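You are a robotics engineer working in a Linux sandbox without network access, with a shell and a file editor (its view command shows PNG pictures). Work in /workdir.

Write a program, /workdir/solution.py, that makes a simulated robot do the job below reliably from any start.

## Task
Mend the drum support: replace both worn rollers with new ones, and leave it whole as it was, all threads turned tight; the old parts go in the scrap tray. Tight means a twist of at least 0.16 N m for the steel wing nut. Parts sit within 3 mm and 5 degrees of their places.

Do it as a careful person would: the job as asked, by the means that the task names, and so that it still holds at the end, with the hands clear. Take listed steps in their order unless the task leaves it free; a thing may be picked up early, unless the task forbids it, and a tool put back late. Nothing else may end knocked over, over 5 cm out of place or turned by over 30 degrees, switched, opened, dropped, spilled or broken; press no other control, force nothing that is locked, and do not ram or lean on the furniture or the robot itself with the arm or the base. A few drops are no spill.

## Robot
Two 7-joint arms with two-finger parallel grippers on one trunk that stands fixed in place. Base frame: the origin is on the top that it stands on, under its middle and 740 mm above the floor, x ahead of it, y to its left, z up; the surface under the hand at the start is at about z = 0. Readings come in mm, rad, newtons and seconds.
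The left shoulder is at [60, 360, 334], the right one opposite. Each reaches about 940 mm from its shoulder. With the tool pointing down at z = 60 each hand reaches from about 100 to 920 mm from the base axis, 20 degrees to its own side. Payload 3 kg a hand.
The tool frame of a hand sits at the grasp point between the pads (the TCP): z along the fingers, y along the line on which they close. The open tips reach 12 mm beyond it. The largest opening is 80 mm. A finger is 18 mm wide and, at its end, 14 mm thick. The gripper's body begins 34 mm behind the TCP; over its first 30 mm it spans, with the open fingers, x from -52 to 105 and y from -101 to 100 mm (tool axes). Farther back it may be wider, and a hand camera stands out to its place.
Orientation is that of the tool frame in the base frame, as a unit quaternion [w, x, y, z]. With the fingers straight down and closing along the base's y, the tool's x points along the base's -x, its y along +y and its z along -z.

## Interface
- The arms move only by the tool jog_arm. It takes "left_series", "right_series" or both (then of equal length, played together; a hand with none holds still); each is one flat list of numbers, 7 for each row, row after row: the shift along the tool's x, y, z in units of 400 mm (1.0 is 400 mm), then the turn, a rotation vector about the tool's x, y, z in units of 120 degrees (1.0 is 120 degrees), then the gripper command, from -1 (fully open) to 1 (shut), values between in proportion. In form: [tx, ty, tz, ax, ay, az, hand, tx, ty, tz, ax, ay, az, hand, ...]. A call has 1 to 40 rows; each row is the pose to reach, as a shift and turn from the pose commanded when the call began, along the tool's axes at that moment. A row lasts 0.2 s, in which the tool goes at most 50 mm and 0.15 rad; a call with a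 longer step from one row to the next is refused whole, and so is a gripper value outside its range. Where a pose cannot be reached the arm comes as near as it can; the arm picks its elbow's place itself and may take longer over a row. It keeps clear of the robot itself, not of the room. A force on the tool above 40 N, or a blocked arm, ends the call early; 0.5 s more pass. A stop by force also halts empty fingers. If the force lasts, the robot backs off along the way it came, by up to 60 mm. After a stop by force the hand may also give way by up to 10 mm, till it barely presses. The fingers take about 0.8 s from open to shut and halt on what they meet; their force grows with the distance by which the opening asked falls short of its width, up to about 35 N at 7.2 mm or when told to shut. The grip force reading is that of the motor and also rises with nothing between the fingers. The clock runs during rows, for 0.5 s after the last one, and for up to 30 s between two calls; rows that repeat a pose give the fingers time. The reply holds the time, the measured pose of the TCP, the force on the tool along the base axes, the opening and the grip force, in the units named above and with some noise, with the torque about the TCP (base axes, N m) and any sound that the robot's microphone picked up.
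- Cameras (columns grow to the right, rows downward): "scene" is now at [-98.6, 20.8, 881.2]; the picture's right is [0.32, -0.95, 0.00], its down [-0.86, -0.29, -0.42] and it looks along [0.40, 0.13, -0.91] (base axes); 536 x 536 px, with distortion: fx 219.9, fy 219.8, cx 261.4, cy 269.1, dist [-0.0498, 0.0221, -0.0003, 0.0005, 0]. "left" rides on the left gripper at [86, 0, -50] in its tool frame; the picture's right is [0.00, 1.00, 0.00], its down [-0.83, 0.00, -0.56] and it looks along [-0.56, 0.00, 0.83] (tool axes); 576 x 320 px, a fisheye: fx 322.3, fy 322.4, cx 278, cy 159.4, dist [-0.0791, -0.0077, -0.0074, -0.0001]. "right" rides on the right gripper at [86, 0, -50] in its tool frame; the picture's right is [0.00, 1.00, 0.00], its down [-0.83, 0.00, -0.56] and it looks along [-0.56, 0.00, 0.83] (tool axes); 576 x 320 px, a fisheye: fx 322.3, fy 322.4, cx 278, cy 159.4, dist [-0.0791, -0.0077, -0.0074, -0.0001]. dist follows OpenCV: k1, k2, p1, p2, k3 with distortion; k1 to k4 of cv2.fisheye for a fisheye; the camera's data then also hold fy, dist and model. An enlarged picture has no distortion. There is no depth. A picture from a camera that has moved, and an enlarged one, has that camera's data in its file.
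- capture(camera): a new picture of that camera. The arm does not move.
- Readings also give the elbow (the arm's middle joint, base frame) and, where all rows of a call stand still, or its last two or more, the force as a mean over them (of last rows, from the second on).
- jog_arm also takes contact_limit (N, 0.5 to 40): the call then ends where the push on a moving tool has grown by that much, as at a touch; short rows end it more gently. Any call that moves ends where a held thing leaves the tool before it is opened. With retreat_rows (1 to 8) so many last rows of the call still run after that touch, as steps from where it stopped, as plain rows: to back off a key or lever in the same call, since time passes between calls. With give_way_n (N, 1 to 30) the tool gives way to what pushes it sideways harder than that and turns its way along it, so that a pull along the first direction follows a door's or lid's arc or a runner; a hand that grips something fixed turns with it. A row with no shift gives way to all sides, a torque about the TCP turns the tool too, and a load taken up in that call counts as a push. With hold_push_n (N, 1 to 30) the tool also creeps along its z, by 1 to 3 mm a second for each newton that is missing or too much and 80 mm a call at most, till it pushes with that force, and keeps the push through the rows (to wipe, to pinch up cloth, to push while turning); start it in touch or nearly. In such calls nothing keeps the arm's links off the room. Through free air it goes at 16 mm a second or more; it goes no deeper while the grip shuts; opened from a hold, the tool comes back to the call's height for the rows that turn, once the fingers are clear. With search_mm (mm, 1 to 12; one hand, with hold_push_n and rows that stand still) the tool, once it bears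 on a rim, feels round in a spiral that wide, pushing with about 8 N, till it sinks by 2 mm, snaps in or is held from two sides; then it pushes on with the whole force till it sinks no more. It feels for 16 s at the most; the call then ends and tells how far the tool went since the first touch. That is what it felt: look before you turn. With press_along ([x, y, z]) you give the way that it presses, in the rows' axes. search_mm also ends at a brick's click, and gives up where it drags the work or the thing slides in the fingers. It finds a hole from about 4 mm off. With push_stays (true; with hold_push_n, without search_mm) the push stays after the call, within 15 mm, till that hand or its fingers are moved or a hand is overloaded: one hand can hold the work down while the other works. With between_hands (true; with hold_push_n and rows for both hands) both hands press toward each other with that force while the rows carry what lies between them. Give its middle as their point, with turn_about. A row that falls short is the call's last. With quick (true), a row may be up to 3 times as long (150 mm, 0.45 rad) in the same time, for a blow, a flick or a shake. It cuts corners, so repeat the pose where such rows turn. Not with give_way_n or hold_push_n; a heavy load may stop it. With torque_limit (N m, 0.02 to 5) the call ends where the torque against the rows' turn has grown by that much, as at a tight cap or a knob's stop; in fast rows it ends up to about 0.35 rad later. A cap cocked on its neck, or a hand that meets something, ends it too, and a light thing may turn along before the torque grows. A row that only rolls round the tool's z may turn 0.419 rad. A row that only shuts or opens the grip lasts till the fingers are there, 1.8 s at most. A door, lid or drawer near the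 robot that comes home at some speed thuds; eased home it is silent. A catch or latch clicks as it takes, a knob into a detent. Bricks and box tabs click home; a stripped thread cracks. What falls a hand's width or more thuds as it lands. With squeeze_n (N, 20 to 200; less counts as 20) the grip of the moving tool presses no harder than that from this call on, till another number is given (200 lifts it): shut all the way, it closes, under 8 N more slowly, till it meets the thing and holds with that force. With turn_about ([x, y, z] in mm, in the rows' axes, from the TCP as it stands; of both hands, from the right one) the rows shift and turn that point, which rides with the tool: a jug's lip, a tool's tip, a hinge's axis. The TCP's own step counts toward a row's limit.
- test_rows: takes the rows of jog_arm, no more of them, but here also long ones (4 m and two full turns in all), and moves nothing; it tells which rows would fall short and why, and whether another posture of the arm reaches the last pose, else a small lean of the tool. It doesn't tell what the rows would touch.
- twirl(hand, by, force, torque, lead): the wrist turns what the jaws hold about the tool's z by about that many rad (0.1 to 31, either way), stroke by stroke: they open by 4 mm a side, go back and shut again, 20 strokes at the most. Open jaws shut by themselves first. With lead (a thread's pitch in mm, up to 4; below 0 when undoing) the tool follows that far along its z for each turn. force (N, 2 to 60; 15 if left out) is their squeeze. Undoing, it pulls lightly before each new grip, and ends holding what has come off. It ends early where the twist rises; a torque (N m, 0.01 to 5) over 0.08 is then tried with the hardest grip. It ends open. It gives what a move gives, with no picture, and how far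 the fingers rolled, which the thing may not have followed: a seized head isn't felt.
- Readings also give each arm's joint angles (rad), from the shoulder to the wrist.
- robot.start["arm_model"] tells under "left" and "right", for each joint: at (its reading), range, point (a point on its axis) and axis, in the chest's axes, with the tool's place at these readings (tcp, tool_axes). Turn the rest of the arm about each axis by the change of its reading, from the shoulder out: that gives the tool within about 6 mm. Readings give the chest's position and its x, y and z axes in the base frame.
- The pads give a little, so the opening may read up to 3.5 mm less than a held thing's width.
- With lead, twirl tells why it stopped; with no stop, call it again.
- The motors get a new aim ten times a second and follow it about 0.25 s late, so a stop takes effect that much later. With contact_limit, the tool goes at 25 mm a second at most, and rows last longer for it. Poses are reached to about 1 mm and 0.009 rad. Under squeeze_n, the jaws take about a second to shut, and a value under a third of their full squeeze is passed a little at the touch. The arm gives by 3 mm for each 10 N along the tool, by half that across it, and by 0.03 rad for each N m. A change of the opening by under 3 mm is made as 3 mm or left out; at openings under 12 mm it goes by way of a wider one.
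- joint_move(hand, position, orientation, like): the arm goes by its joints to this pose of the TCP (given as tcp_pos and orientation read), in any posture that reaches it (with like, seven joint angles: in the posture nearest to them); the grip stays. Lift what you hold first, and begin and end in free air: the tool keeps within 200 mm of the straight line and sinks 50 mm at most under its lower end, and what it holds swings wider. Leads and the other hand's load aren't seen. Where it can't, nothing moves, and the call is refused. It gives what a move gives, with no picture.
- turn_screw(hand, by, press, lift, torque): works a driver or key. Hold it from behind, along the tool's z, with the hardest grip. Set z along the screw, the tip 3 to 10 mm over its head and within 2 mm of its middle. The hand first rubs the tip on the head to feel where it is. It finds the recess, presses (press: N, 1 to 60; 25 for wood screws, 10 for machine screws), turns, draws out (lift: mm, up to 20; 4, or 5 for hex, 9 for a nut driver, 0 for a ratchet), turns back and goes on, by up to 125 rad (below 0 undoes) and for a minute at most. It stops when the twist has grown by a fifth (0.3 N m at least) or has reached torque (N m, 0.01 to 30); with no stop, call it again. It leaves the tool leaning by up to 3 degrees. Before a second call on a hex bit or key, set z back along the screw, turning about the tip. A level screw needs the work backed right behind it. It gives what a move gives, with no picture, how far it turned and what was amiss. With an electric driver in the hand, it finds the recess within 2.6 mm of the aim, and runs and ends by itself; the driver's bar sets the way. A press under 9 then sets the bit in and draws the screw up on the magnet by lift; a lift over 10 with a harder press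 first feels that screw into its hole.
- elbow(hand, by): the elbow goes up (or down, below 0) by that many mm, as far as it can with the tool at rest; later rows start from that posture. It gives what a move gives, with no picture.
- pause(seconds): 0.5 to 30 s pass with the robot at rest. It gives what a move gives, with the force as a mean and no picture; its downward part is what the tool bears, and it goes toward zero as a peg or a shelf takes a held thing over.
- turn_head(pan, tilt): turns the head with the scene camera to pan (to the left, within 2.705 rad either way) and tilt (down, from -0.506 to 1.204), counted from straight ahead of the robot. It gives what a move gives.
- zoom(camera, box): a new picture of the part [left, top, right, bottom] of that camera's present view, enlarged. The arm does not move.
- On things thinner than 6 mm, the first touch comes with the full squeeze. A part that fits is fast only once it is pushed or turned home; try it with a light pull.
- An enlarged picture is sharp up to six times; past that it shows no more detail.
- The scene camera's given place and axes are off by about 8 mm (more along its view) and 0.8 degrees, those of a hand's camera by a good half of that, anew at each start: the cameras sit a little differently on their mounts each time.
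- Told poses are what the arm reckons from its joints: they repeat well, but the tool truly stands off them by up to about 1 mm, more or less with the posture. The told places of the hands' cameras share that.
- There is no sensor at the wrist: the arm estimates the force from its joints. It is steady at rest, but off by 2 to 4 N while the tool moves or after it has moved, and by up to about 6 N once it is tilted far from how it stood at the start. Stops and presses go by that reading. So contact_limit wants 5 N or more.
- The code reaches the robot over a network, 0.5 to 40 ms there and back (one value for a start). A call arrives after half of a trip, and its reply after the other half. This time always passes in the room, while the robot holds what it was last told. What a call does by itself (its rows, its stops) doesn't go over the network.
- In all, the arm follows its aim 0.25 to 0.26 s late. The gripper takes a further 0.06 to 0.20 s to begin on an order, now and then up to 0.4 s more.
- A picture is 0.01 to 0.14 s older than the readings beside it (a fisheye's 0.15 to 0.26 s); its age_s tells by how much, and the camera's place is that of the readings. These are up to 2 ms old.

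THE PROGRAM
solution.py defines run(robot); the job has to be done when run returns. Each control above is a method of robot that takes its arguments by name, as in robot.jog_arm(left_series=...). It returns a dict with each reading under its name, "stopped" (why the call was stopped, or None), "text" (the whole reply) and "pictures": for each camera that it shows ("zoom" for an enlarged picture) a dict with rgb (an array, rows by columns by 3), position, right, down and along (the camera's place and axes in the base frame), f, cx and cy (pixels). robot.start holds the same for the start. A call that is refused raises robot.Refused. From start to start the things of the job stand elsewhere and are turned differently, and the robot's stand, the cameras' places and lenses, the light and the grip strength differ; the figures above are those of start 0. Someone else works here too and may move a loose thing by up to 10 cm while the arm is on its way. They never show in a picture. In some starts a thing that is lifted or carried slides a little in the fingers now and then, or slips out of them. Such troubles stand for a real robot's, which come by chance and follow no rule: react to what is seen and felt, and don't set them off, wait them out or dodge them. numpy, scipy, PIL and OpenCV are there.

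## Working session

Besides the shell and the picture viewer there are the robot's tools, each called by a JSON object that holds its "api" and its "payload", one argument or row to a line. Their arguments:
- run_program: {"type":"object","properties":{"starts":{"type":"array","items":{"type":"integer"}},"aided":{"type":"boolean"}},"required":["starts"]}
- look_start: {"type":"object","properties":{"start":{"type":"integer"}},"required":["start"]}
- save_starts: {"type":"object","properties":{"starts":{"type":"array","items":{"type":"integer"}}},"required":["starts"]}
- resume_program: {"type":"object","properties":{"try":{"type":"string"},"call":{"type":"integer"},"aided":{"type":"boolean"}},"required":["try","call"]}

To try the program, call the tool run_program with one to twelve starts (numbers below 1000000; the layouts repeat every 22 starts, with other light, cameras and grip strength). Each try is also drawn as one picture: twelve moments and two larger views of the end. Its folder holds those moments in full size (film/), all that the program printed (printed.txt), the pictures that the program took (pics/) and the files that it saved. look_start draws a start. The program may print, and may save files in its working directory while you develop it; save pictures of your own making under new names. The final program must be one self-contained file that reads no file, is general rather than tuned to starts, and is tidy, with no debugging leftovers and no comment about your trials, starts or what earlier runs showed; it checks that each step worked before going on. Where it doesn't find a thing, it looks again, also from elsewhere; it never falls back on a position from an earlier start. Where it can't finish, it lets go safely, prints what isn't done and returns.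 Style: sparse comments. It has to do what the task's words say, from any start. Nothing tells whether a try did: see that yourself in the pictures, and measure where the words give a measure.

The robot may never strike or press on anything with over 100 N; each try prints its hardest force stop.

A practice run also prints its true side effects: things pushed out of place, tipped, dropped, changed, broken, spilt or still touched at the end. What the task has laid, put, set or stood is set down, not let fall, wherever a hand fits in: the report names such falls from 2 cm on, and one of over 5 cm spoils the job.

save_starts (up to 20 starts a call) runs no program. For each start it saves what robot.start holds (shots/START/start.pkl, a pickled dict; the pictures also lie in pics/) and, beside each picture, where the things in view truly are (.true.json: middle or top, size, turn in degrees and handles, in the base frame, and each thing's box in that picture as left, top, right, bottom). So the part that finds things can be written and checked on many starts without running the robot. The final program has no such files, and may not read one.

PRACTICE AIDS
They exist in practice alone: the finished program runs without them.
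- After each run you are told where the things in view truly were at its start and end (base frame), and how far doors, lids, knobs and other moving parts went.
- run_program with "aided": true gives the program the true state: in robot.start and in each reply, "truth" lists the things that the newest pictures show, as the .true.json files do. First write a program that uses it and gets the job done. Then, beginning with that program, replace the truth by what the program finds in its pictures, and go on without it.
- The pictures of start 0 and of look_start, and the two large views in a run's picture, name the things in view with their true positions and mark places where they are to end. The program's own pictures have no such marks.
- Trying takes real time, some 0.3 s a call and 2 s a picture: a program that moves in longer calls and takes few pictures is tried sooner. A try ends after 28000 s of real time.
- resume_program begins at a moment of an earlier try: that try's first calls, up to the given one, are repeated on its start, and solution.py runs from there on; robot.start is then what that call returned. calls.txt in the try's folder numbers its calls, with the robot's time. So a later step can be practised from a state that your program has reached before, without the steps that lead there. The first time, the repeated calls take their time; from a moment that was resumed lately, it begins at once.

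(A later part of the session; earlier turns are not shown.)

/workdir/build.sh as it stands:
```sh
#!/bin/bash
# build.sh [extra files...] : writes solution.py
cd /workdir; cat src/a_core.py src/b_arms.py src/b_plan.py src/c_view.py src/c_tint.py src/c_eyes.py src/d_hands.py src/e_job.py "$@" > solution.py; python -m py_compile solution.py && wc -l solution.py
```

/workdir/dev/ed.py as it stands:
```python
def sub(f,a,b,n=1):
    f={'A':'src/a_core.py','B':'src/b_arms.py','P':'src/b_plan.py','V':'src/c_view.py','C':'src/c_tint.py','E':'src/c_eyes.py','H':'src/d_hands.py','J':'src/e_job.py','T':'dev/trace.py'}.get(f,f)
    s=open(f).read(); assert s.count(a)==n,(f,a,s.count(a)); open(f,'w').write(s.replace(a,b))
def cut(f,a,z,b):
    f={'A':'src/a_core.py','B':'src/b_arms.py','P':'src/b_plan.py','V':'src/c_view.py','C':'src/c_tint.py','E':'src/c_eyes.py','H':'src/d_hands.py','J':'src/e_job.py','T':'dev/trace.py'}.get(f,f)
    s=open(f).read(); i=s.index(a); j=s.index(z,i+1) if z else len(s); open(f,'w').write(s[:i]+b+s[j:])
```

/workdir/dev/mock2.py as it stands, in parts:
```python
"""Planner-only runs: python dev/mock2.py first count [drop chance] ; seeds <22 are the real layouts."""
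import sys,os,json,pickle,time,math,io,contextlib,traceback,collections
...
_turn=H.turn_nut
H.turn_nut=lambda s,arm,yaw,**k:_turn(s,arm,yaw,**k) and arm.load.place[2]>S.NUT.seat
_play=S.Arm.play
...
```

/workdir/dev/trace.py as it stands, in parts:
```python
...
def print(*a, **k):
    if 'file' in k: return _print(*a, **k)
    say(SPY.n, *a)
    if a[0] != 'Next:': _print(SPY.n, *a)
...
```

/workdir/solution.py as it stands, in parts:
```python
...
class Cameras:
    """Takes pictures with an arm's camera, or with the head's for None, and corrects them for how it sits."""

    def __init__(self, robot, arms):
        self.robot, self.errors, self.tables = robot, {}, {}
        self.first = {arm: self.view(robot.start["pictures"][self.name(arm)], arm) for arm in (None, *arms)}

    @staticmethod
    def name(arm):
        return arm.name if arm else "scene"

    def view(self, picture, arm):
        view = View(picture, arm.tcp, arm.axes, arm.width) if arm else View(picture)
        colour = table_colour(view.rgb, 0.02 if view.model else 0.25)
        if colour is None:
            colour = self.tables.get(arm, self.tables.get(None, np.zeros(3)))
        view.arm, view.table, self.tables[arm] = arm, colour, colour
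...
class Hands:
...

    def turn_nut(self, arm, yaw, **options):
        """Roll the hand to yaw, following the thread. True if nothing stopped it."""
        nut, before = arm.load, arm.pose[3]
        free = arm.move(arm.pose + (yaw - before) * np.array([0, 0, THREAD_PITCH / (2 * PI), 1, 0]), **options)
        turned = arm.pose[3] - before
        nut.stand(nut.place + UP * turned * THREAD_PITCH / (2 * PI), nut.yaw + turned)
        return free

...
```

```bash
cd /workdir; PYTHONPATH=dev python - <<'EOF'
from ed import *
sub('H','    def turn_nut(self, arm, yaw, **options):','    @staticmethod\n    def turn_nut(arm, yaw, **options):')
sub('dev/mock2.py','H.turn_nut=lambda s,arm,yaw,**k:_turn(s,arm,yaw,**k)','H.turn_nut=lambda s,arm,yaw,**k:_turn(arm,yaw,**k)')
EOF
./build.sh; md5sum solution.py; timeout 560 python dev/mock2.py 1100 22 0.05 | sort -n | cut -c1-220
```

```text
2332 solution.py
0c51e351b25af1be1768e60fc099f33c  solution.py
1100 base 0 OK calls 515 33s left ('wing nut', [294.0, 2.0, 8.0], 127) 
1101 base 1 OK calls 472 13s left ('worn roller', [495.0, 175.0, 15.0], 0) 
1102 base 2 OK calls 528 31s left ('wing nut', [496.0, 533.0, 8.0], 127) 
1103 base 3 OK calls 495 16s left ('sleeve', [199.0, 86.0, 9.0], 0) 
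1104 base 4 OK calls 513 32s left ('wing nut', [630.0, 346.0, 8.0], 127) 
1105 base 5 OK calls 472 18s left ('worn roller', [430.0, 123.0, 15.0], 0) 
1106 base 6 OK calls 479 16s left ('worn roller', [180.0, 54.0, 15.0], 0) 
1107 base 7 OK calls 457 13s left  
1108 base 8 OK calls 496 27s left ('tie bar', [322.0, 292.0, 10.0], 0) 
1109 base 9 OK calls 500 26s left ('wing nut', [80.0, 77.0, 11.0], 0) 
1110 base 10 OK calls 510 29s left ('wing nut', [269.0, -111.0, 8.0], 127) 
1111 base 11 OK calls 494 22s left ('worn roller', [801.0, 184.0, 15.0], 0) 
1112 base 12 OK calls 500 13s right ('sleeve', [697.0, -349.0, 9.0], 0) 
1113 base 13 OK calls 517 23s left ('wing nut', [270.0, 184.0, 8.0], 127) 
1114 base 14 OK calls 525 20s right ('new roller', [184.0, 209.0, 29.0], 90) 
1115 base 15 OK calls 517 27s left ('wing nut', [502.0, 439.0, 11.0], 90) 
1116 base 16 OK calls 482 19s left ('worn roller', [708.0, 444.0, 15.0], 0) 
1117 base 17 OK calls 518 19s left ('sleeve', [481.0, 172.0, 10.0], 90) 
1118 base 18 OK calls 520 31s left ('wing nut', [311.0, -84.0, 8.0], 127) 
1119 base 19 OK calls 459 13s left  
1120 base 20 OK calls 524 22s left ('tie bar', [212.0, 155.0, 8.0], 126) 
1121 base 21 OK calls 465 12s right  
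```

{"api": "run_program", "payload": {
  "starts": [319,320,321,322,323,324,325,326,327,328,329],
  "aided": false
}}

```text
start 319: the program ran to its end; ended at 1058 s after 632 calls; force stops 0; side effects: none; picture: runs/059_start319/film.png
truly, at the start (base frame, mm): new roller middle [358.0, -3.0, 15.0], turned 88.0 degrees; spacer sleeve middle [407.0, 244.0, 67.0], turned -135.0 degrees; new roller middle [177.0, -35.0, 15.0], turned 121.0 degrees; spacer sleeve middle [279.0, 117.0, 67.0], turned -135.0 degrees; tie bar middle [343.0, 180.0, 86.0], turned -135.0 degrees; idler pulley middle [375.0, 148.0, 37.0], turned -135.0 degrees; steel wing nut middle [407.0, 244.0, 92.0], turned -135.0 degrees; steel wing nut middle [279.0, 117.0, 92.0], turned -135.0 degrees; pulley clip middle [375.0, 148.0, 52.0], turned -135.0 degrees; worn roller middle [407.0, 244.0, 43.0], turned -135.0 degrees; worn roller middle [279.0, 117.0, 43.0], turned -135.0 degrees; drum scrap top [493.0, 426.0, 4.0], turned -155.0 degrees; drum support leaflet middle [535.0, -70.0, 133.0], turned -137.0 degrees; scrap tray middle [493.0, 426.0, 18.0], turned -155.0 degrees
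truly, at the end (base frame, mm): new roller middle [406.0, 244.0, 43.0], turned 87.0 degrees; new roller middle [280.0, 116.0, 43.0], turned 121.0 degrees; spacer sleeve middle [279.0, 116.0, 67.0], turned -102.0 degrees; tie bar middle [344.0, 180.0, 86.0], turned -135.0 degrees; idler pulley middle [375.0, 148.0, 37.0], turned -135.0 degrees; steel wing nut middle [407.0, 244.0, 92.0], turned 44.0 degrees; steel wing nut middle [279.0, 117.0, 92.0], turned -162.0 degrees; pulley clip middle [375.0, 148.0, 52.0], turned -135.0 degrees; worn roller middle [462.0, 410.0, 19.0], turned -144.0 degrees; worn roller middle [521.0, 438.0, 19.0], turned 33.0 degrees; drum scrap top [493.0, 426.0, 4.0], turned -155.0 degrees
Next: take off the wing nut
Next: take off the wing nut
Next: take off the tie bar
Next: take off the sleeve
Next: take off the sleeve
Next: take off the worn roller
Next: take off the worn roller
Next: put the worn roller in the scrap tray
Next: put the worn roller in the scrap tray
Setback: the worn roller is not where it was
Next: find the worn roller
Next: put the worn roller in the scrap tray
Next: fit the new roller
Next: fit the new roller
Next: fit the sleeve
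Next: fit the sleeve
Next: fit the tie bar
Next: fit the wing nut
Next: fit the wing nut
Next: check the work
The drum support is mended.

start 320: the program ran to its end; ended at 1062 s after 659 calls; force stops 0; side effects: none; picture: runs/059_start320/film.png
truly, at the start (base frame, mm): new roller middle [616.0, -498.0, 15.0], turned -113.0 degrees; spacer sleeve middle [322.0, -159.0, 67.0], turned -45.0 degrees; new roller middle [462.0, -113.0, 15.0], turned -83.0 degrees; spacer sleeve middle [449.0, -286.0, 67.0], turned -45.0 degrees; tie bar middle [385.0, -223.0, 86.0], turned -45.0 degrees; idler pulley middle [417.0, -191.0, 37.0], turned -45.0 degrees; steel wing nut middle [322.0, -159.0, 92.0], turned -45.0 degrees; steel wing nut middle [449.0, -286.0, 92.0], turned -45.0 degrees; pulley clip middle [417.0, -191.0, 52.0], turned -45.0 degrees; worn roller middle [322.0, -159.0, 43.0], turned -45.0 degrees; worn roller middle [449.0, -286.0, 43.0], turned -45.0 degrees; drum scrap top [129.0, -141.0, 4.0], turned -76.0 degrees; drum support leaflet middle [600.0, 2.0, 133.0], turned -46.0 degrees
truly, at the end (base frame, mm): new roller middle [322.0, -159.0, 43.0], turned -112.0 degrees; spacer sleeve middle [322.0, -158.0, 67.0], turned -60.0 degrees; new roller middle [449.0, -287.0, 43.0], turned -83.0 degrees; tie bar middle [385.0, -223.0, 86.0], turned -45.0 degrees; idler pulley middle [417.0, -191.0, 37.0], turned -45.0 degrees; steel wing nut middle [322.0, -159.0, 92.0], turned 134.0 degrees; steel wing nut middle [449.0, -286.0, 92.0], turned -46.0 degrees; pulley clip middle [417.0, -191.0, 52.0], turned -45.0 degrees; worn roller middle [136.0, -174.0, 19.0], turned -127.0 degrees; worn roller middle [121.0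, -107.0, 19.0], turned 13.0 degrees; drum scrap top [129.0, -141.0, 4.0], turned -76.0 degrees
Next: take off the wing nut
Next: take off the wing nut
Next: take off the tie bar
Next: take off the sleeve
Next: take off the sleeve
Next: take off the worn roller
Next: take off the worn roller
Next: put the worn roller in the scrap tray
Next: put the worn roller in the scrap tray
Next: fit the new roller
Next: fit the new roller
Next: fit the sleeve
Next: fit the sleeve
Next: fit the tie bar
Setback: the tie bar slipped out of the right hand
Next: find the tie bar
Next: fit the tie bar
Next: fit the wing nut
Next: fit the wing nut
Next: check the work
The drum support is mended.

start 321: the program ran to its end; ended at 1021 s after 621 calls; force stops 0; side effects: none; picture: runs/059_start321/film.png
truly, at the start (base frame, mm): new roller middle [342.0, -96.0, 15.0], turned 53.0 degrees; spacer sleeve middle [407.0, 244.0, 67.0], turned -135.0 degrees; new roller middle [154.0, 195.0, 15.0], turned 143.0 degrees; spacer sleeve middle [279.0, 117.0, 67.0], turned -135.0 degrees; tie bar middle [343.0, 180.0, 86.0], turned -135.0 degrees; idler pulley middle [375.0, 148.0, 37.0], turned -135.0 degrees; steel wing nut middle [407.0, 244.0, 92.0], turned -135.0 degrees; steel wing nut middle [279.0, 117.0, 92.0], turned -135.0 degrees; pulley clip middle [375.0, 148.0, 52.0], turned -135.0 degrees; worn roller middle [407.0, 244.0, 43.0], turned -135.0 degrees; worn roller middle [279.0, 117.0, 43.0], turned -135.0 degrees; drum scrap top [471.0, 416.0, 4.0], turned -142.0 degrees; drum support leaflet middle [628.0, -4.0, 133.0], turned -129.0 degrees; scrap tray middle [471.0, 416.0, 18.0], turned -142.0 degrees
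truly, at the end (base frame, mm): new roller middle [406.0, 244.0, 43.0], turned 97.0 degrees; spacer sleeve middle [406.0, 244.0, 67.0], turned -180.0 degrees; new roller middle [280.0, 116.0, 43.0], turned 143.0 degrees; spacer sleeve middle [280.0, 117.0, 67.0], turned -133.0 degrees; tie bar middle [343.0, 180.0, 86.0], turned -135.0 degrees; idler pulley middle [375.0, 148.0, 37.0], turned -135.0 degrees; steel wing nut middle [407.0, 244.0, 92.0], turned -136.0 degrees; steel wing nut middle [279.0, 117.0, 92.0], turned -137.0 degrees; pulley clip middle [375.0, 148.0, 52.0], turned -135.0 degrees; worn roller middle [443.0, 394.0, 19.0], turned 112.0 degrees; worn roller middle [494.0, 435.0, 19.0], turned 138.0 degrees; drum scrap top [471.0, 416.0, 4.0], turned -142.0 degrees
Next: take off the wing nut
Next: take off the wing nut
Next: take off the tie bar
Next: take off the sleeve
Next: take off the sleeve
Next: take off the worn roller
Next: take off the worn roller
Next: put the worn roller in the scrap tray
Next: put the worn roller in the scrap tray
Next: fit the new roller
Next: fit the new roller
Next: fit the sleeve
Next: fit the sleeve
Setback: the sleeve slipped out of the left hand
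Next: find the sleeve
Next: fit the sleeve
Next: fit the tie bar
Next: fit the wing nut
Next: fit the wing nut
Next: check the work
The drum support is mended.

start 322: the program ran to its end; ended at 1021 s after 622 calls; force stops 0; side effects: none; picture: runs/059_start322/film.png
truly, at the start (base frame, mm): new roller middle [173.0, 204.0, 15.0], turned -4.0 degrees; new roller middle [405.0, -191.0, 15.0], turned 85.0 degrees; tie bar middle [315.0, 270.0, 86.0], turned -90.0 degrees; idler pulley middle [360.0, 270.0, 37.0], turned -90.0 degrees; steel wing nut middle [315.0, 360.0, 92.0], turned -90.0 degrees; steel wing nut middle [315.0, 180.0, 92.0], turned -90.0 degrees; pulley clip middle [360.0, 270.0, 52.0], turned -90.0 degrees; worn roller middle [315.0, 360.0, 43.0], turned -90.0 degrees; worn roller middle [315.0, 180.0, 43.0], turned -90.0 degrees; drum scrap top [437.0, 561.0, 4.0], turned -81.0 degrees; scrap tray middle [437.0, 561.0, 18.0], turned -81.0 degrees; drum support leaflet middle [609.0, 195.0, 133.0], turned -97.0 degrees
truly, at the end (base frame, mm): new roller middle [314.0, 360.0, 43.0], turned 10.0 degrees; spacer sleeve middle [315.0, 360.0, 67.0], turned -14.0 degrees; new roller middle [314.0, 180.0, 43.0], turned 92.0 degrees; tie bar middle [314.0, 269.0, 86.0], turned -90.0 degrees; idler pulley middle [360.0, 270.0, 37.0], turned -90.0 degrees; steel wing nut middle [315.0, 360.0, 92.0], turned -91.0 degrees; steel wing nut middle [315.0, 180.0, 92.0], turned 89.0 degrees; pulley clip middle [360.0, 270.0, 52.0], turned -90.0 degrees; worn roller middle [430.0, 595.0, 19.0], turned -110.0 degrees; worn roller middle [442.0, 528.0, 19.0], turned -113.0 degrees; drum scrap top [438.0, 561.0, 4.0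], turned -81.0 degrees
Next: take off the wing nut
Next: take off the wing nut
Next: take off the tie bar
Next: take off the sleeve
Next: take off the sleeve
Next: take off the worn roller
Next: take off the worn roller
Next: put the worn roller in the scrap tray
Next: put the worn roller in the scrap tray
Next: fit the new roller
Next: fit the new roller
Next: fit the sleeve
Next: fit the sleeve
Next: fit the tie bar
Next: fit the wing nut
Next: fit the wing nut
Next: check the work
The drum support is mended.

start 323: the program ran to its end; ended at 1345 s after 798 calls; force stops 0; side effects: none; picture: runs/059_start323/film.png
truly, at the start (base frame, mm): new roller middle [147.0, 19.0, 15.0], turned -137.0 degrees; spacer sleeve middle [407.0, 244.0, 67.0], turned -135.0 degrees; new roller middle [187.0, 236.0, 15.0], turned 124.0 degrees; spacer sleeve middle [279.0, 117.0, 67.0], turned -135.0 degrees; tie bar middle [343.0, 180.0, 86.0], turned -135.0 degrees; idler pulley middle [375.0, 148.0, 37.0], turned -135.0 degrees; steel wing nut middle [407.0, 244.0, 92.0], turned -135.0 degrees; steel wing nut middle [279.0, 117.0, 92.0], turned -135.0 degrees; pulley clip middle [375.0, 148.0, 52.0], turned -135.0 degrees; worn roller middle [407.0, 244.0, 43.0], turned -135.0 degrees; worn roller middle [279.0, 117.0, 43.0], turned -135.0 degrees; drum scrap top [578.0, 401.0, 4.0], turned -126.0 degrees; drum support leaflet middle [582.0, 46.0, 133.0], turned -119.0 degrees; scrap tray middle [578.0, 401.0, 18.0], turned -126.0 degrees
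truly, at the end (base frame, mm): new roller middle [407.0, 245.0, 43.0], turned -137.0 degrees; spacer sleeve middle [406.0, 244.0, 67.0], turned -129.0 degrees; new roller middle [280.0, 117.0, 43.0], turned 124.0 degrees; spacer sleeve middle [279.0, 117.0, 67.0], turned 150.0 degrees; tie bar middle [342.0, 180.0, 86.0], turned -135.0 degrees; idler pulley middle [375.0, 149.0, 37.0], turned -143.0 degrees; steel wing nut middle [407.0, 244.0, 92.0], turned -136.0 degrees; steel wing nut middle [279.0, 117.0, 92.0], turned -137.0 degrees; pulley clip middle [375.0, 148.0, 52.0], turned -135.0 degrees; worn roller middle [559.0, 372.0, 19.0], turned -142.0 degrees; worn roller middle [595.0, 425.0, 19.0], turned -28.0 degrees; drum scrap top [578.0, 401.0, 4.0], turned -126.0 degrees
Next: take off the wing nut
Setback: the wing nut slipped out of the left hand
Next: find the wing nut
Next: stand the wing nut on the table
Next: stand the wing nut on the table
Next: stand the wing nut on the table
Next: take off the sleeve
Next: take off the sleeve
Next: take off the worn roller
Next: take off the worn roller
Next: put the worn roller in the scrap tray
Next: put the worn roller in the scrap tray
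Setback: the worn roller is slipping out of the left hand
Next: find the worn roller
Next: put the worn roller in the scrap tray
Next: fit the new roller
Next: fit the new roller
Next: fit the sleeve
Next: fit the sleeve
Next: fit the tie bar
Next: fit the wing nut
Setback: the wing nut is not where it was
Next: find the wing nut
Next: fit the wing nut
Next: fit the wing nut
Setback: the wing nut slipped out of the left hand
Next: find the wing nut
Next: fit the wing nut
Next: check the work
The drum support is mended.

start 324: the program ran to its end; ended at 1077 s after 658 calls; force stops 0; side effects: none; picture: runs/059_start324/film.png
truly, at the start (base frame, mm): new roller middle [234.0, -21.0, 15.0], turned 103.0 degrees; spacer sleeve middle [407.0, 244.0, 67.0], turned -135.0 degrees; new roller middle [131.0, 102.0, 15.0], turned -25.0 degrees; spacer sleeve middle [279.0, 117.0, 67.0], turned -135.0 degrees; tie bar middle [343.0, 180.0, 86.0], turned -135.0 degrees; idler pulley middle [375.0, 148.0, 37.0], turned -135.0 degrees; steel wing nut middle [407.0, 244.0, 92.0], turned -135.0 degrees; steel wing nut middle [279.0, 117.0, 92.0], turned -135.0 degrees; pulley clip middle [375.0, 148.0, 52.0], turned -135.0 degrees; worn roller middle [407.0, 244.0, 43.0], turned -135.0 degrees; worn roller middle [279.0, 117.0, 43.0], turned -135.0 degrees; drum scrap top [483.0, 476.0, 4.0], turned -167.0 degrees; drum support leaflet middle [619.0, 40.0, 133.0], turned -129.0 degrees; scrap tray middle [483.0, 476.0, 18.0], turned -167.0 degrees
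truly, at the end (base frame, mm): new roller middle [407.0, 243.0, 43.0], turned 103.0 degrees; spacer sleeve middle [407.0, 244.0, 67.0], turned 112.0 degrees; new roller middle [280.0, 117.0, 43.0], turned -25.0 degrees; spacer sleeve middle [280.0, 117.0, 67.0], turned 126.0 degrees; tie bar middle [344.0, 180.0, 86.0], turned -135.0 degrees; idler pulley middle [375.0, 148.0, 37.0], turned -135.0 degrees; steel wing nut middle [407.0, 244.0, 92.0], turned 29.0 degrees; steel wing nut middle [279.0, 117.0, 92.0], turned -156.0 degrees; pulley clip middle [375.0, 148.0, 52.0], turned -135.0 degrees; worn roller middle [450.0, 468.0, 19.0], turned -3.0 degrees; worn roller middle [512.0, 483.0, 19.0], turned 157.0 degrees; drum scrap top [484.0, 476.0, 4.0], turned -167.0 degrees
Next: take off the wing nut
Next: take off the wing nut
Next: take off the tie bar
Next: take off the sleeve
Next: take off the sleeve
Next: take off the worn roller
Next: take off the worn roller
Next: put the worn roller in the scrap tray
Next: put the worn roller in the scrap tray
Setback: the worn roller is not where it was
Next: find the worn roller
Next: put the worn roller in the scrap tray
Next: fit the new roller
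Next: fit the new roller
Next: fit the sleeve
Next: fit the sleeve
Next: fit the tie bar
Next: fit the wing nut
Next: fit the wing nut
Next: check the work
The drum support is mended.

start 325: the program ran to its end; ended at 1025 s after 597 calls; force stops 0; side effects: none; picture: runs/059_start325/film.png
truly, at the start (base frame, mm): new roller middle [224.0, 232.0, 15.0], turned -91.0 degrees; spacer sleeve middle [407.0, 244.0, 67.0], turned -135.0 degrees; new roller middle [238.0, 18.0, 15.0], turned -45.0 degrees; spacer sleeve middle [279.0, 117.0, 67.0], turned -135.0 degrees; tie bar middle [343.0, 180.0, 86.0], turned -135.0 degrees; idler pulley middle [375.0, 148.0, 37.0], turned -135.0 degrees; steel wing nut middle [407.0, 244.0, 92.0], turned -135.0 degrees; steel wing nut middle [279.0, 117.0, 92.0], turned -135.0 degrees; pulley clip middle [375.0, 148.0, 52.0], turned -135.0 degrees; worn roller middle [407.0, 244.0, 43.0], turned -135.0 degrees; worn roller middle [279.0, 117.0, 43.0], turned -135.0 degrees; drum scrap top [652.0, 353.0, 4.0], turned -151.0 degrees; drum support leaflet middle [519.0, -9.0, 133.0], turned -135.0 degrees
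truly, at the end (base frame, mm): new roller middle [279.0, 117.0, 43.0], turned -91.0 degrees; spacer sleeve middle [406.0, 244.0, 67.0], turned 30.0 degrees; new roller middle [406.0, 244.0, 43.0], turned -45.0 degrees; spacer sleeve middle [280.0, 117.0, 67.0], turned -167.0 degrees; tie bar middle [343.0, 181.0, 86.0], turned -135.0 degrees; idler pulley middle [375.0, 148.0, 37.0], turned -135.0 degrees; steel wing nut middle [407.0, 244.0, 92.0], turned 45.0 degrees; steel wing nut middle [279.0, 117.0, 92.0], turned -152.0 degrees; pulley clip middle [375.0, 148.0, 52.0], turned -135.0 degrees; worn roller middle [620.0, 335.0, 19.0], turned 79.0 degrees; worn roller middle [677.0, 369.0, 19.0], turned 83.0 degrees; drum scrap top [653.0, 353.0, 4.0], turned -151.0 degrees
Next: take off the wing nut
Next: take off the wing nut
Next: take off the tie bar
Next: take off the sleeve
Next: take off the sleeve
Next: take off the worn roller
Next: take off the worn roller
Next: put the worn roller in the scrap tray
Next: put the worn roller in the scrap tray
Next: fit the new roller
Next: fit the new roller
Next: fit the sleeve
Next: fit the sleeve
Next: fit the tie bar
Next: fit the wing nut
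Next: fit the wing nut
Next: check the work
The drum support is mended.

start 326: the program ran to its end; ended at 1060 s after 630 calls; force stops 1, the hardest at 40 N; side effects: none; picture: runs/059_start326/film.png
truly, at the start (base frame, mm): new roller middle [163.0, 191.0, 15.0], turned -131.0 degrees; spacer sleeve middle [407.0, 244.0, 67.0], turned -135.0 degrees; new roller middle [164.0, -25.0, 15.0], turned 148.0 degrees; spacer sleeve middle [279.0, 117.0, 67.0], turned -135.0 degrees; tie bar middle [343.0, 180.0, 86.0], turned -135.0 degrees; idler pulley middle [375.0, 148.0, 37.0], turned -135.0 degrees; steel wing nut middle [407.0, 244.0, 92.0], turned -135.0 degrees; steel wing nut middle [279.0, 117.0, 92.0], turned -135.0 degrees; pulley clip middle [375.0, 148.0, 52.0], turned -135.0 degrees; worn roller middle [407.0, 244.0, 43.0], turned -135.0 degrees; worn roller middle [279.0, 117.0, 43.0], turned -135.0 degrees; drum scrap top [527.0, 429.0, 4.0], turned -99.0 degrees; drum support leaflet middle [594.0, 62.0, 133.0], turned -122.0 degrees; scrap tray middle [527.0, 429.0, 18.0], turned -99.0 degrees
truly, at the end (base frame, mm): new roller middle [407.0, 245.0, 43.0], turned -134.0 degrees; spacer sleeve middle [406.0, 244.0, 67.0], turned 79.0 degrees; new roller middle [279.0, 116.0, 43.0], turned 147.0 degrees; tie bar middle [343.0, 180.0, 86.0], turned -135.0 degrees; idler pulley middle [375.0, 148.0, 37.0], turned -135.0 degrees; steel wing nut middle [407.0, 244.0, 92.0], turned -152.0 degrees; steel wing nut middle [279.0, 117.0, 92.0], turned -136.0 degrees; pulley clip middle [375.0, 148.0, 52.0], turned -135.0 degrees; worn roller middle [523.0, 392.0, 19.0], turned 28.0 degrees; worn roller middle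 [532.0, 457.0, 19.0], turned -100.0 degrees; drum scrap top [528.0, 430.0, 4.0], turned -99.0 degrees
Next: take off the wing nut
Next: take off the wing nut
Next: take off the tie bar
Next: take off the sleeve
Next: take off the sleeve
Next: take off the worn roller
Next: take off the worn roller
Next: put the worn roller in the scrap tray
Next: put the worn roller in the scrap tray
Next: fit the new roller
Next: fit the new roller
Next: fit the sleeve
Next: fit the sleeve
Next: fit the tie bar
Next: fit the wing nut
Next: fit the wing nut
Next: check the work
The drum support is mended.

start 327: the program ran to its end; ended at 974 s after 580 calls; force stops 0; side effects: none; picture: runs/059_start327/film.png
truly, at the start (base frame, mm): new roller middle [145.0, 79.0, 15.0], turned 96.0 degrees; spacer sleeve middle [407.0, 244.0, 67.0], turned -135.0 degrees; new roller middle [270.0, -87.0, 15.0], turned -70.0 degrees; spacer sleeve middle [279.0, 117.0, 67.0], turned -135.0 degrees; tie bar middle [343.0, 180.0, 86.0], turned -135.0 degrees; idler pulley middle [375.0, 148.0, 37.0], turned -135.0 degrees; steel wing nut middle [407.0, 244.0, 92.0], turned -135.0 degrees; steel wing nut middle [279.0, 117.0, 92.0], turned -135.0 degrees; pulley clip middle [375.0, 148.0, 52.0], turned -135.0 degrees; worn roller middle [407.0, 244.0, 43.0], turned -135.0 degrees; worn roller middle [279.0, 117.0, 43.0], turned -135.0 degrees; drum scrap top [598.0, 429.0, 4.0], turned -141.0 degrees; drum support leaflet middle [632.0, 41.0, 133.0], turned -119.0 degrees; scrap tray middle [598.0, 429.0, 18.0], turned -141.0 degrees
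truly, at the end (base frame, mm): new roller middle [279.0, 116.0, 43.0], turned 96.0 degrees; spacer sleeve middle [407.0, 243.0, 67.0], turned -112.0 degrees; new roller middle [407.0, 243.0, 43.0], turned -71.0 degrees; tie bar middle [343.0, 179.0, 86.0], turned -135.0 degrees; idler pulley middle [375.0, 148.0, 37.0], turned -135.0 degrees; steel wing nut middle [407.0, 244.0, 92.0], turned -136.0 degrees; steel wing nut middle [279.0, 117.0, 92.0], turned -161.0 degrees; pulley clip middle [375.0, 148.0, 52.0], turned -135.0 degrees; worn roller middle [574.0, 406.0, 19.0], turned -121.0 degrees; worn roller middle [624.0, 447.0, 19.0], turned -52.0 degrees; drum scrap top [599.0, 429.0, 4.0], turned -141.0 degrees
Next: take off the wing nut
Next: take off the wing nut
Next: take off the tie bar
Next: take off the sleeve
Next: take off the sleeve
Next: take off the worn roller
Next: take off the worn roller
Next: put the worn roller in the scrap tray
Next: put the worn roller in the scrap tray
Next: fit the new roller
Next: fit the new roller
Next: fit the sleeve
Next: fit the sleeve
Next: fit the tie bar
Next: fit the wing nut
Next: fit the wing nut
Next: check the work
The drum support is mended.

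start 328: the program ran to its end; ended at 1191 s after 717 calls; force stops 0; side effects: none; picture: runs/059_start328/film.png
truly, at the start (base frame, mm): new roller middle [96.0, 69.0, 15.0], turned -12.0 degrees; spacer sleeve middle [407.0, 244.0, 67.0], turned -135.0 degrees; new roller middle [90.0, -61.0, 15.0], turned 106.0 degrees; spacer sleeve middle [279.0, 117.0, 67.0], turned -135.0 degrees; tie bar middle [343.0, 180.0, 86.0], turned -135.0 degrees; idler pulley middle [375.0, 148.0, 37.0], turned -135.0 degrees; steel wing nut middle [407.0, 244.0, 92.0], turned -135.0 degrees; steel wing nut middle [279.0, 117.0, 92.0], turned -135.0 degrees; pulley clip middle [375.0, 148.0, 52.0], turned -135.0 degrees; worn roller middle [407.0, 244.0, 43.0], turned -135.0 degrees; worn roller middle [279.0, 117.0, 43.0], turned -135.0 degrees; drum scrap top [439.0, 451.0, 4.0], turned -153.0 degrees; drum support leaflet middle [578.0, 65.0, 133.0], turned -133.0 degrees; scrap tray middle [439.0, 451.0, 18.0], turned -153.0 degrees
truly, at the end (base frame, mm): new roller middle [407.0, 244.0, 43.0], turned -13.0 degrees; spacer sleeve middle [407.0, 245.0, 67.0], turned 179.0 degrees; new roller middle [279.0, 117.0, 43.0], turned 106.0 degrees; spacer sleeve middle [280.0, 117.0, 67.0], turned -16.0 degrees; tie bar middle [344.0, 180.0, 86.0], turned -135.0 degrees; idler pulley middle [375.0, 148.0, 37.0], turned -135.0 degrees; steel wing nut middle [407.0, 244.0, 92.0], turned -136.0 degrees; steel wing nut middle [279.0, 117.0, 92.0], turned -136.0 degrees; pulley clip middle [375.0, 148.0, 52.0], turned -135.0 degrees; worn roller middle [471.0, 466.0, 19.0], turned -158.0 degrees; worn roller middle [412.0, 437.0, 19.0], turned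 -45.0 degrees; drum scrap top [440.0, 451.0, 4.0], turned -153.0 degrees
Next: take off the wing nut
Setback: the wing nut slipped out of the left hand
Next: find the wing nut
Next: stand the wing nut on the table
Next: take off the wing nut
Next: take off the tie bar
Next: take off the sleeve
Next: take off the sleeve
Next: take off the worn roller
Next: take off the worn roller
Next: put the worn roller in the scrap tray
Next: put the worn roller in the scrap tray
Next: fit the new roller
Next: fit the new roller
Next: fit the sleeve
Setback: the sleeve slipped out of the left hand
Next: find the sleeve
Next: fit the sleeve
Next: fit the sleeve
Next: fit the sleeve
Next: fit the tie bar
Next: fit the wing nut
Next: fit the wing nut
Next: check the work
The drum support is mended.

start 329: the program ran to its end; ended at 1062 s after 651 calls; force stops 0; side effects: none; picture: runs/059_start329/film.png
truly, at the start (base frame, mm): new roller middle [308.0, -332.0, 15.0], turned 139.0 degrees; spacer sleeve middle [322.0, -159.0, 67.0], turned -45.0 degrees; new roller middle [615.0, -396.0, 15.0], turned 85.0 degrees; spacer sleeve middle [449.0, -286.0, 67.0], turned -45.0 degrees; tie bar middle [385.0, -223.0, 86.0], turned -45.0 degrees; idler pulley middle [417.0, -191.0, 37.0], turned -45.0 degrees; steel wing nut middle [322.0, -159.0, 92.0], turned -45.0 degrees; steel wing nut middle [449.0, -286.0, 92.0], turned -45.0 degrees; pulley clip middle [417.0, -191.0, 52.0], turned -45.0 degrees; worn roller middle [322.0, -159.0, 43.0], turned -45.0 degrees; worn roller middle [449.0, -286.0, 43.0], turned -45.0 degrees; drum scrap top [200.0, -1.0, 4.0], turned -9.0 degrees; drum support leaflet middle [669.0, -113.0, 133.0], turned -55.0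 degrees
truly, at the end (base frame, mm): new roller middle [322.0, -159.0, 43.0], turned 139.0 degrees; spacer sleeve middle [322.0, -160.0, 67.0], turned 0.0 degrees; new roller middle [450.0, -286.0, 43.0], turned 85.0 degrees; tie bar middle [386.0, -222.0, 86.0], turned -45.0 degrees; idler pulley middle [417.0, -191.0, 37.0], turned -45.0 degrees; steel wing nut middle [322.0, -159.0, 92.0], turned 134.0 degrees; steel wing nut middle [449.0, -286.0, 92.0], turned -46.0 degrees; pulley clip middle [417.0, -191.0, 52.0], turned -45.0 degrees; worn roller middle [234.0, -7.0, 19.0], turned -56.0 degrees; worn roller middle [169.0, 4.0, 19.0], turned -36.0 degrees; drum scrap top [200.0, -1.0, 4.0], turned -9.0 degrees
Next: take off the wing nut
Next: take off the wing nut
Next: take off the tie bar
Next: take off the sleeve
Next: take off the sleeve
Next: take off the worn roller
Setback: the worn roller is slipping out of the right hand
Next: find the worn roller
Next: take off the worn roller
Next: take off the worn roller
Next: put the worn roller in the scrap tray
Next: put the worn roller in the scrap tray
Next: fit the new roller
Next: fit the new roller
Next: fit the sleeve
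Next: fit the sleeve
Next: fit the tie bar
Next: fit the wing nut
Next: fit the wing nut
Next: check the work
The drum support is mended.
```

```bash
cd /workdir; md5sum solution.py runs/059_start326/solution.py; ls runs/059_start326 runs/059_start326/film; grep -v "jog_arm$\|elbow$\|test_rows$\|zoom$\|capture$" runs/059_start326/calls.txt | head; cat runs/059_start326/printed.txt | head -40; grep -n "zoom\|capture" runs/059_start326/calls.txt | awk -F: '{print $2}' | tr '\n' ';'; echo; grep -n "zoom\|capture" runs/059_start327/calls.txt | awk -F: '{print $2}' | tr '\n' ';'
```

```text
0c51e351b25af1be1768e60fc099f33c  solution.py
0c51e351b25af1be1768e60fc099f33c  runs/059_start326/solution.py
runs/059_start326:
calls.txt
film
film.png
pics
printed.txt
solution.py

runs/059_start326/film:
00_0s.png
01_33s.png
02_75s.png
03_126s.png
04_178s.png
05_250s.png
06_350s.png
07_483s.png
08_636s.png
09_797s.png
10_933s.png
11_1060s.png
Next: take off the wing nut
Next: take off the wing nut
Next: take off the tie bar
Next: take off the sleeve
Next: take off the sleeve
Next: take off the worn roller
Next: take off the worn roller
Next: put the worn roller in the scrap tray
Next: put the worn roller in the scrap tray
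Next: fit the new roller
Next: fit the new roller
Next: fit the sleeve
Next: fit the sleeve
Next: fit the tie bar
Next: fit the wing nut
Next: fit the wing nut
Next: check the work
The drum support is mended.
5 6.1 s capture;6 6.2 s zoom;7 6.2 s zoom;8 6.3 s zoom;9 6.4 s zoom;14 15.8 s capture;19 22.6 s zoom;26 33.7 s zoom;29 36.1 s zoom;33 43.9 s zoom;42 60.7 s zoom;47 69.3 s zoom;50 71.7 s zoom;56 80.5 s zoom;62 89.1 s capture;129 206.3 s capture;203 337.6 s capture;221 375.4 s capture;238 402.4 s capture;253 425.6 s capture;275 458.8 s capture;292 485.5 s capture;303 502.6 s zoom;305 504.9 s zoom;312 514.7 s capture;313 514.9 s zoom;323 532.5 s zoom;325 534.7 s zoom;335 549.7 s capture;336 550.0 s zoom;346 565.6 s zoom;348 567.8 s zoom;356 579.1 s zoom;371 607.3 s zoom;373 609.6 s zoom;381 620.6 s zoom;395 644.1 s zoom;397 646.4 s zoom;406 659.9 s zoom;419 686.7 s zoom;421 689.1 s zoom;428 699.2 s zoom;445 727.4 s zoom;447 730.1 s zoom;456 742.7 s zoom;465 754.9 s zoom;467 757.3 s zoom;477 771.3 s zoom;541 900.9 s zoom;543 903.3 s zoom;552 916.5 s zoom;612 1040.9 s zoom;617 1046.9 s zoom;622 1052.8 s capture;623 1053.1 s zoom;626 1055.4 s capture;627 1055.6 s zoom;
5 5.5 s capture;6 5.6 s zoom;7 5.6 s zoom;8 5.7 s zoom;9 5.7 s zoom;14 14.8 s capture;19 21.5 s zoom;26 32.2 s zoom;31 36.2 s zoom;36 44.8 s zoom;45 61.0 s zoom;50 69.5 s zoom;54 72.6 s zoom;61 82.1 s zoom;66 89.5 s capture;129 199.7 s capture;202 327.3 s capture;219 360.2 s capture;234 383.4 s capture;248 406.7 s capture;266 436.0 s capture;281 460.3 s capture;290 475.2 s zoom;292 477.4 s zoom;300 491.1 s capture;301 491.3 s zoom;309 502.8 s zoom;311 504.9 s zoom;318 515.0 s capture;319 515.2 s zoom;328 530.7 s zoom;330 532.9 s zoom;338 544.9 s zoom;351 567.6 s zoom;353 569.8 s zoom;360 579.2 s zoom;368 594.4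 s zoom;370 596.7 s zoom;377 606.4 s zoom;385 619.5 s zoom;387 621.9 s zoom;394 630.8 s zoom;404 646.4 s zoom;406 649.3 s zoom;415 661.1 s zoom;423 671.5 s zoom;425 674.0 s zoom;432 683.5 s zoom;492 813.0 s zoom;494 815.4 s zoom;502 826.5 s zoom;565 957.9 s zoom;568 961.8 s zoom;572 968.0 s capture;573 968.2 s zoom;576 969.8 s capture;577 970.0 s zoom;
```

View /workdir/runs/059_start326/film.png

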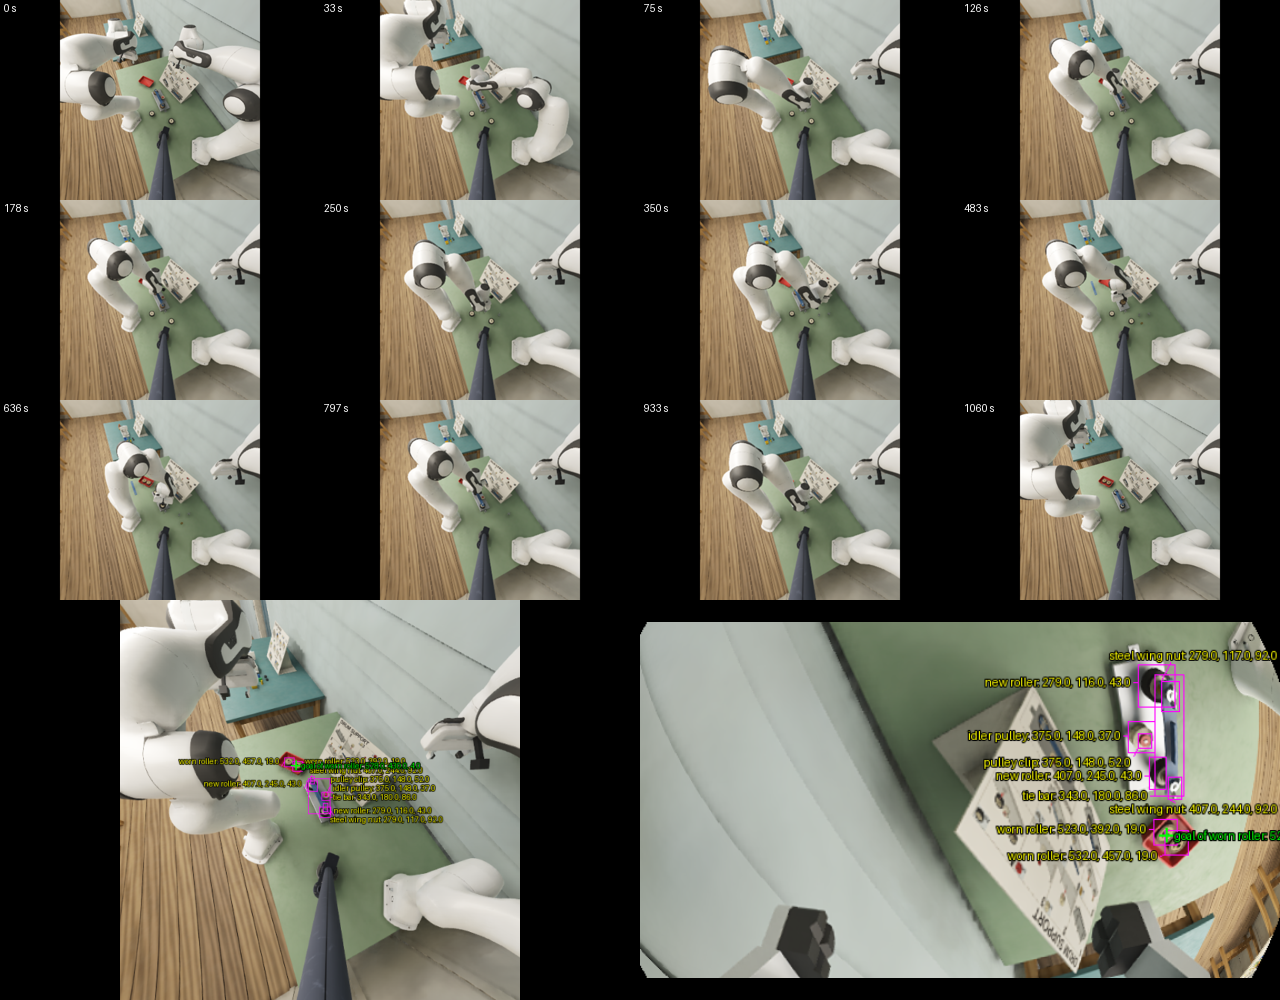

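```bash
cd /workdir; cp solution.py /workdir/final_059.py; sed -n 350,460p runs/059_start326/calls.txt | awk '{printf "%s %.1f %s; ", $1, $2-p, $4; p=$2}'; echo; ./build.sh dev/trace.py
```

```text
350 571.9 jog_arm; 351 1.5 jog_arm; 352 2.1 jog_arm; 353 1.0 elbow; 354 0.0 test_rows; 355 2.6 jog_arm; 356 0.0 zoom; 357 1.3 jog_arm; 358 3.3 jog_arm; 359 0.7 jog_arm; 360 1.2 jog_arm; 361 11.3 jog_arm; 362 0.8 jog_arm; 363 1.0 jog_arm; 364 0.9 jog_arm; 365 1.2 jog_arm; 366 0.9 jog_arm; 367 0.3 test_rows; 368 2.3 jog_arm; 369 2.2 jog_arm; 370 0.8 elbow; 371 0.0 zoom; 372 2.2 jog_arm; 373 0.1 zoom; 374 1.5 jog_arm; 375 2.6 jog_arm; 376 1.6 jog_arm; 377 2.2 jog_arm; 378 0.9 elbow; 379 0.0 test_rows; 380 2.2 jog_arm; 381 0.0 zoom; 382 1.3 jog_arm; 383 3.2 jog_arm; 384 0.8 jog_arm; 385 1.1 jog_arm; 386 8.6 jog_arm; 387 0.8 jog_arm; 388 1.0 jog_arm; 389 1.0 jog_arm; 390 1.1 jog_arm; 391 1.0 jog_arm; 392 0.1 test_rows; 393 2.6 jog_arm; 394 0.8 elbow; 395 0.1 zoom; 396 2.3 jog_arm; 397 0.0 zoom; 398 1.6 jog_arm; 399 2.4 jog_arm; 400 1.6 jog_arm; 401 2.2 jog_arm; 402 0.9 elbow; 403 0.0 test_rows; 404 2.4 jog_arm; 405 2.3 jog_arm; 406 0.1 zoom; 407 1.5 jog_arm; 408 3.2 jog_arm; 409 0.8 jog_arm; 410 1.2 jog_arm; 411 13.4 jog_arm; 412 0.8 jog_arm; 413 0.9 jog_arm; 414 1.0 jog_arm; 415 1.1 jog_arm; 416 1.0 jog_arm; 417 0.1 test_rows; 418 1.8 jog_arm; 419 0.0 zoom; 420 2.4 jog_arm; 421 0.0 zoom; 422 1.6 jog_arm; 423 2.3 jog_arm; 424 1.2 jog_arm; 425 2.2 jog_arm; 426 0.0 test_rows; 427 2.8 jog_arm; 428 0.0 zoom; 429 1.6 jog_arm; 430 3.1 jog_arm; 431 0.7 jog_arm; 432 1.2 jog_arm; 433 0.8 jog_arm; 434 1.2 jog_arm; 435 8.7 jog_arm; 436 0.8 jog_arm; 437 1.0 jog_arm; 438 1.2 jog_arm; 439 1.1 jog_arm; 440 1.0 jog_arm; 441 0.2 test_rows; 442 1.9 jog_arm; 443 2.8 jog_arm; 444 0.8 elbow; 445 0.1 zoom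; 446 2.7 jog_arm; 447 0.0 zoom; 448 1.6 jog_arm; 449 2.4 jog_arm; 450 1.1 jog_arm; 451 2.2 jog_arm; 452 0.9 elbow; 453 0.0 test_rows; 454 2.2 jog_arm; 455 2.1 jog_arm; 456 0.1 zoom; 457 1.4 jog_arm; 458 3.8 jog_arm; 459 0.9 jog_arm; 460 1.2 jog_arm; 
2428 solution.py
```

{"api": "run_program", "payload": {
  "starts": [326],
  "aided": true
}}

```text
start 326: the program ran to its end; ended at 1023 s after 614 calls; force stops 0; side effects: none; picture: runs/060_start326/film.png
truly, at the start (base frame, mm): new roller middle [163.0, 191.0, 15.0], turned -131.0 degrees; spacer sleeve middle [407.0, 244.0, 67.0], turned -135.0 degrees; new roller middle [164.0, -25.0, 15.0], turned 148.0 degrees; spacer sleeve middle [279.0, 117.0, 67.0], turned -135.0 degrees; tie bar middle [343.0, 180.0, 86.0], turned -135.0 degrees; idler pulley middle [375.0, 148.0, 37.0], turned -135.0 degrees; steel wing nut middle [407.0, 244.0, 92.0], turned -135.0 degrees; steel wing nut middle [279.0, 117.0, 92.0], turned -135.0 degrees; pulley clip middle [375.0, 148.0, 52.0], turned -135.0 degrees; worn roller middle [407.0, 244.0, 43.0], turned -135.0 degrees; worn roller middle [279.0, 117.0, 43.0], turned -135.0 degrees; drum scrap top [527.0, 429.0, 4.0], turned -99.0 degrees; drum support leaflet middle [594.0, 62.0, 133.0], turned -122.0 degrees; scrap tray middle [527.0, 429.0, 18.0], turned -99.0 degrees
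truly, at the end (base frame, mm): new roller middle [407.0, 243.0, 43.0], turned -131.0 degrees; spacer sleeve middle [406.0, 243.0, 67.0], turned 96.0 degrees; new roller middle [279.0, 117.0, 43.0], turned 148.0 degrees; spacer sleeve middle [279.0, 116.0, 67.0], turned -151.0 degrees; tie bar middle [344.0, 180.0, 86.0], turned -135.0 degrees; idler pulley middle [375.0, 148.0, 37.0], turned -135.0 degrees; steel wing nut middle [407.0, 244.0, 92.0], turned -136.0 degrees; steel wing nut middle [279.0, 117.0, 92.0], turned -136.0 degrees; pulley clip middle [375.0, 148.0, 52.0], turned -135.0 degrees; worn roller middle [522.0, 393.0, 19.0], turned 29.0 degrees; worn roller middle [532.0, 457.0, 19.0], turned 174.0 degrees; drum scrap top [528.0, 429.0, 4.0], turned -99.0 degrees
612 The drum support is mended.
```

```bash
cd /workdir; python dev/rep.py 060 | grep -v "test \|swing" | cut -c1-190; grep "calibrate\|held\|lower" runs/060_start326/trace.txt | cut -c1-160; cat > solution.py <<'EOF'
def run(robot):
    print(robot.start.get("stopped"))
    print(robot.start.get("text", "")[:900])
EOF
```

```text
== runs/060_start326 {'cal': 0.72, 'tray': 0.61, 'spot': 0.56, 'held': 0.48, 'whole': 0.45} 
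    lower 378 52.4
    lower 422 21.9
    lower 450 3.9
  calibrate 33 [343.0, 180.3, 0.0] [-2.7, -4.8, 4.7] [-0.01, -0.25, 0.15] 0.72
  calibrate 57 [343.0, 179.2, 0.0] [-0.9, -0.7, 11.1] [-0.33, 0.36, 0.11] 0.73
  lower 130 -0.4
  lower 205 0.2
  lower 223 -1.0
  lower 241 -0.8
  lower 256 0.3
  lower 278 0.3
  lower 294 0.1
  held 312 0.69 [-0.5, 0.2, -0.3] [520.7, 392.2, 126.6] tilt 0 err [-1.3, 0.2, -0.4] true tilt 1
  lower 314 0.1
  held 335 0.64 [-0.6, -0.1, -0.5] [532.1, 457.3, 126.5] tilt 0 err [-0.9, -0.7, 0.5] true tilt 1
  lower 337 -0.3
  held 356 0.65 [-2.0, -0.0, 0.1] [406.6, 242.7, 127.3] tilt 0 err [-0.4, -0.3, 0.3] true tilt 0
  lower 358 0.3
  held 374 0.67 [-1.5, 0.0, 0.1] [279.9, 115.6, 127.2] tilt 0 err [-1.1, -0.4, 0.2] true tilt 0
  lower 378 52.4
  stop 379 stopped in row 3 (left hand): it sank and bears again, or is held from two sides; the commanded pose is now the measured one
  lower 381 0.7
  held 398 0.71 [0.1, -0.1, 0.1] [406.4, 242.8, 129.4] tilt 0 err [0.4, -0.2, -0.6] true tilt 0
  lower 400 0.0
  held 418 0.71 [-0.1, 0.1, -0.0] [279.2, 115.5, 129.0] tilt 0 err [0.2, 0.5, 0.0] true tilt 0
  lower 422 21.9
  stop 423 stopped in row 3 (left hand): it sank and bears again, or is held from two sides; the commanded pose is now the measured one
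  lower 425 -0.2
  held 446 0.59 [0.0, 0.1, 0.4] [343.0, 179.2, 126.6] tilt 0 err [-1.0, -0.8, -0.4] true tilt 0
  lower 450 3.9
  held 466 0.54 [-0.9, -0.1, -1.3] [405.8, 242.5, 130.2] tilt 0 err [0.8, -0.5, -0.8] true tilt 1
  lower 470 -0.6
  held 536 0.48 [0.8, -0.1, 0.6] [279.0, 114.6, 132.2] tilt 0 err [-0.0, -0.4, 0.2] true tilt 0
  lower 540 0.9
```

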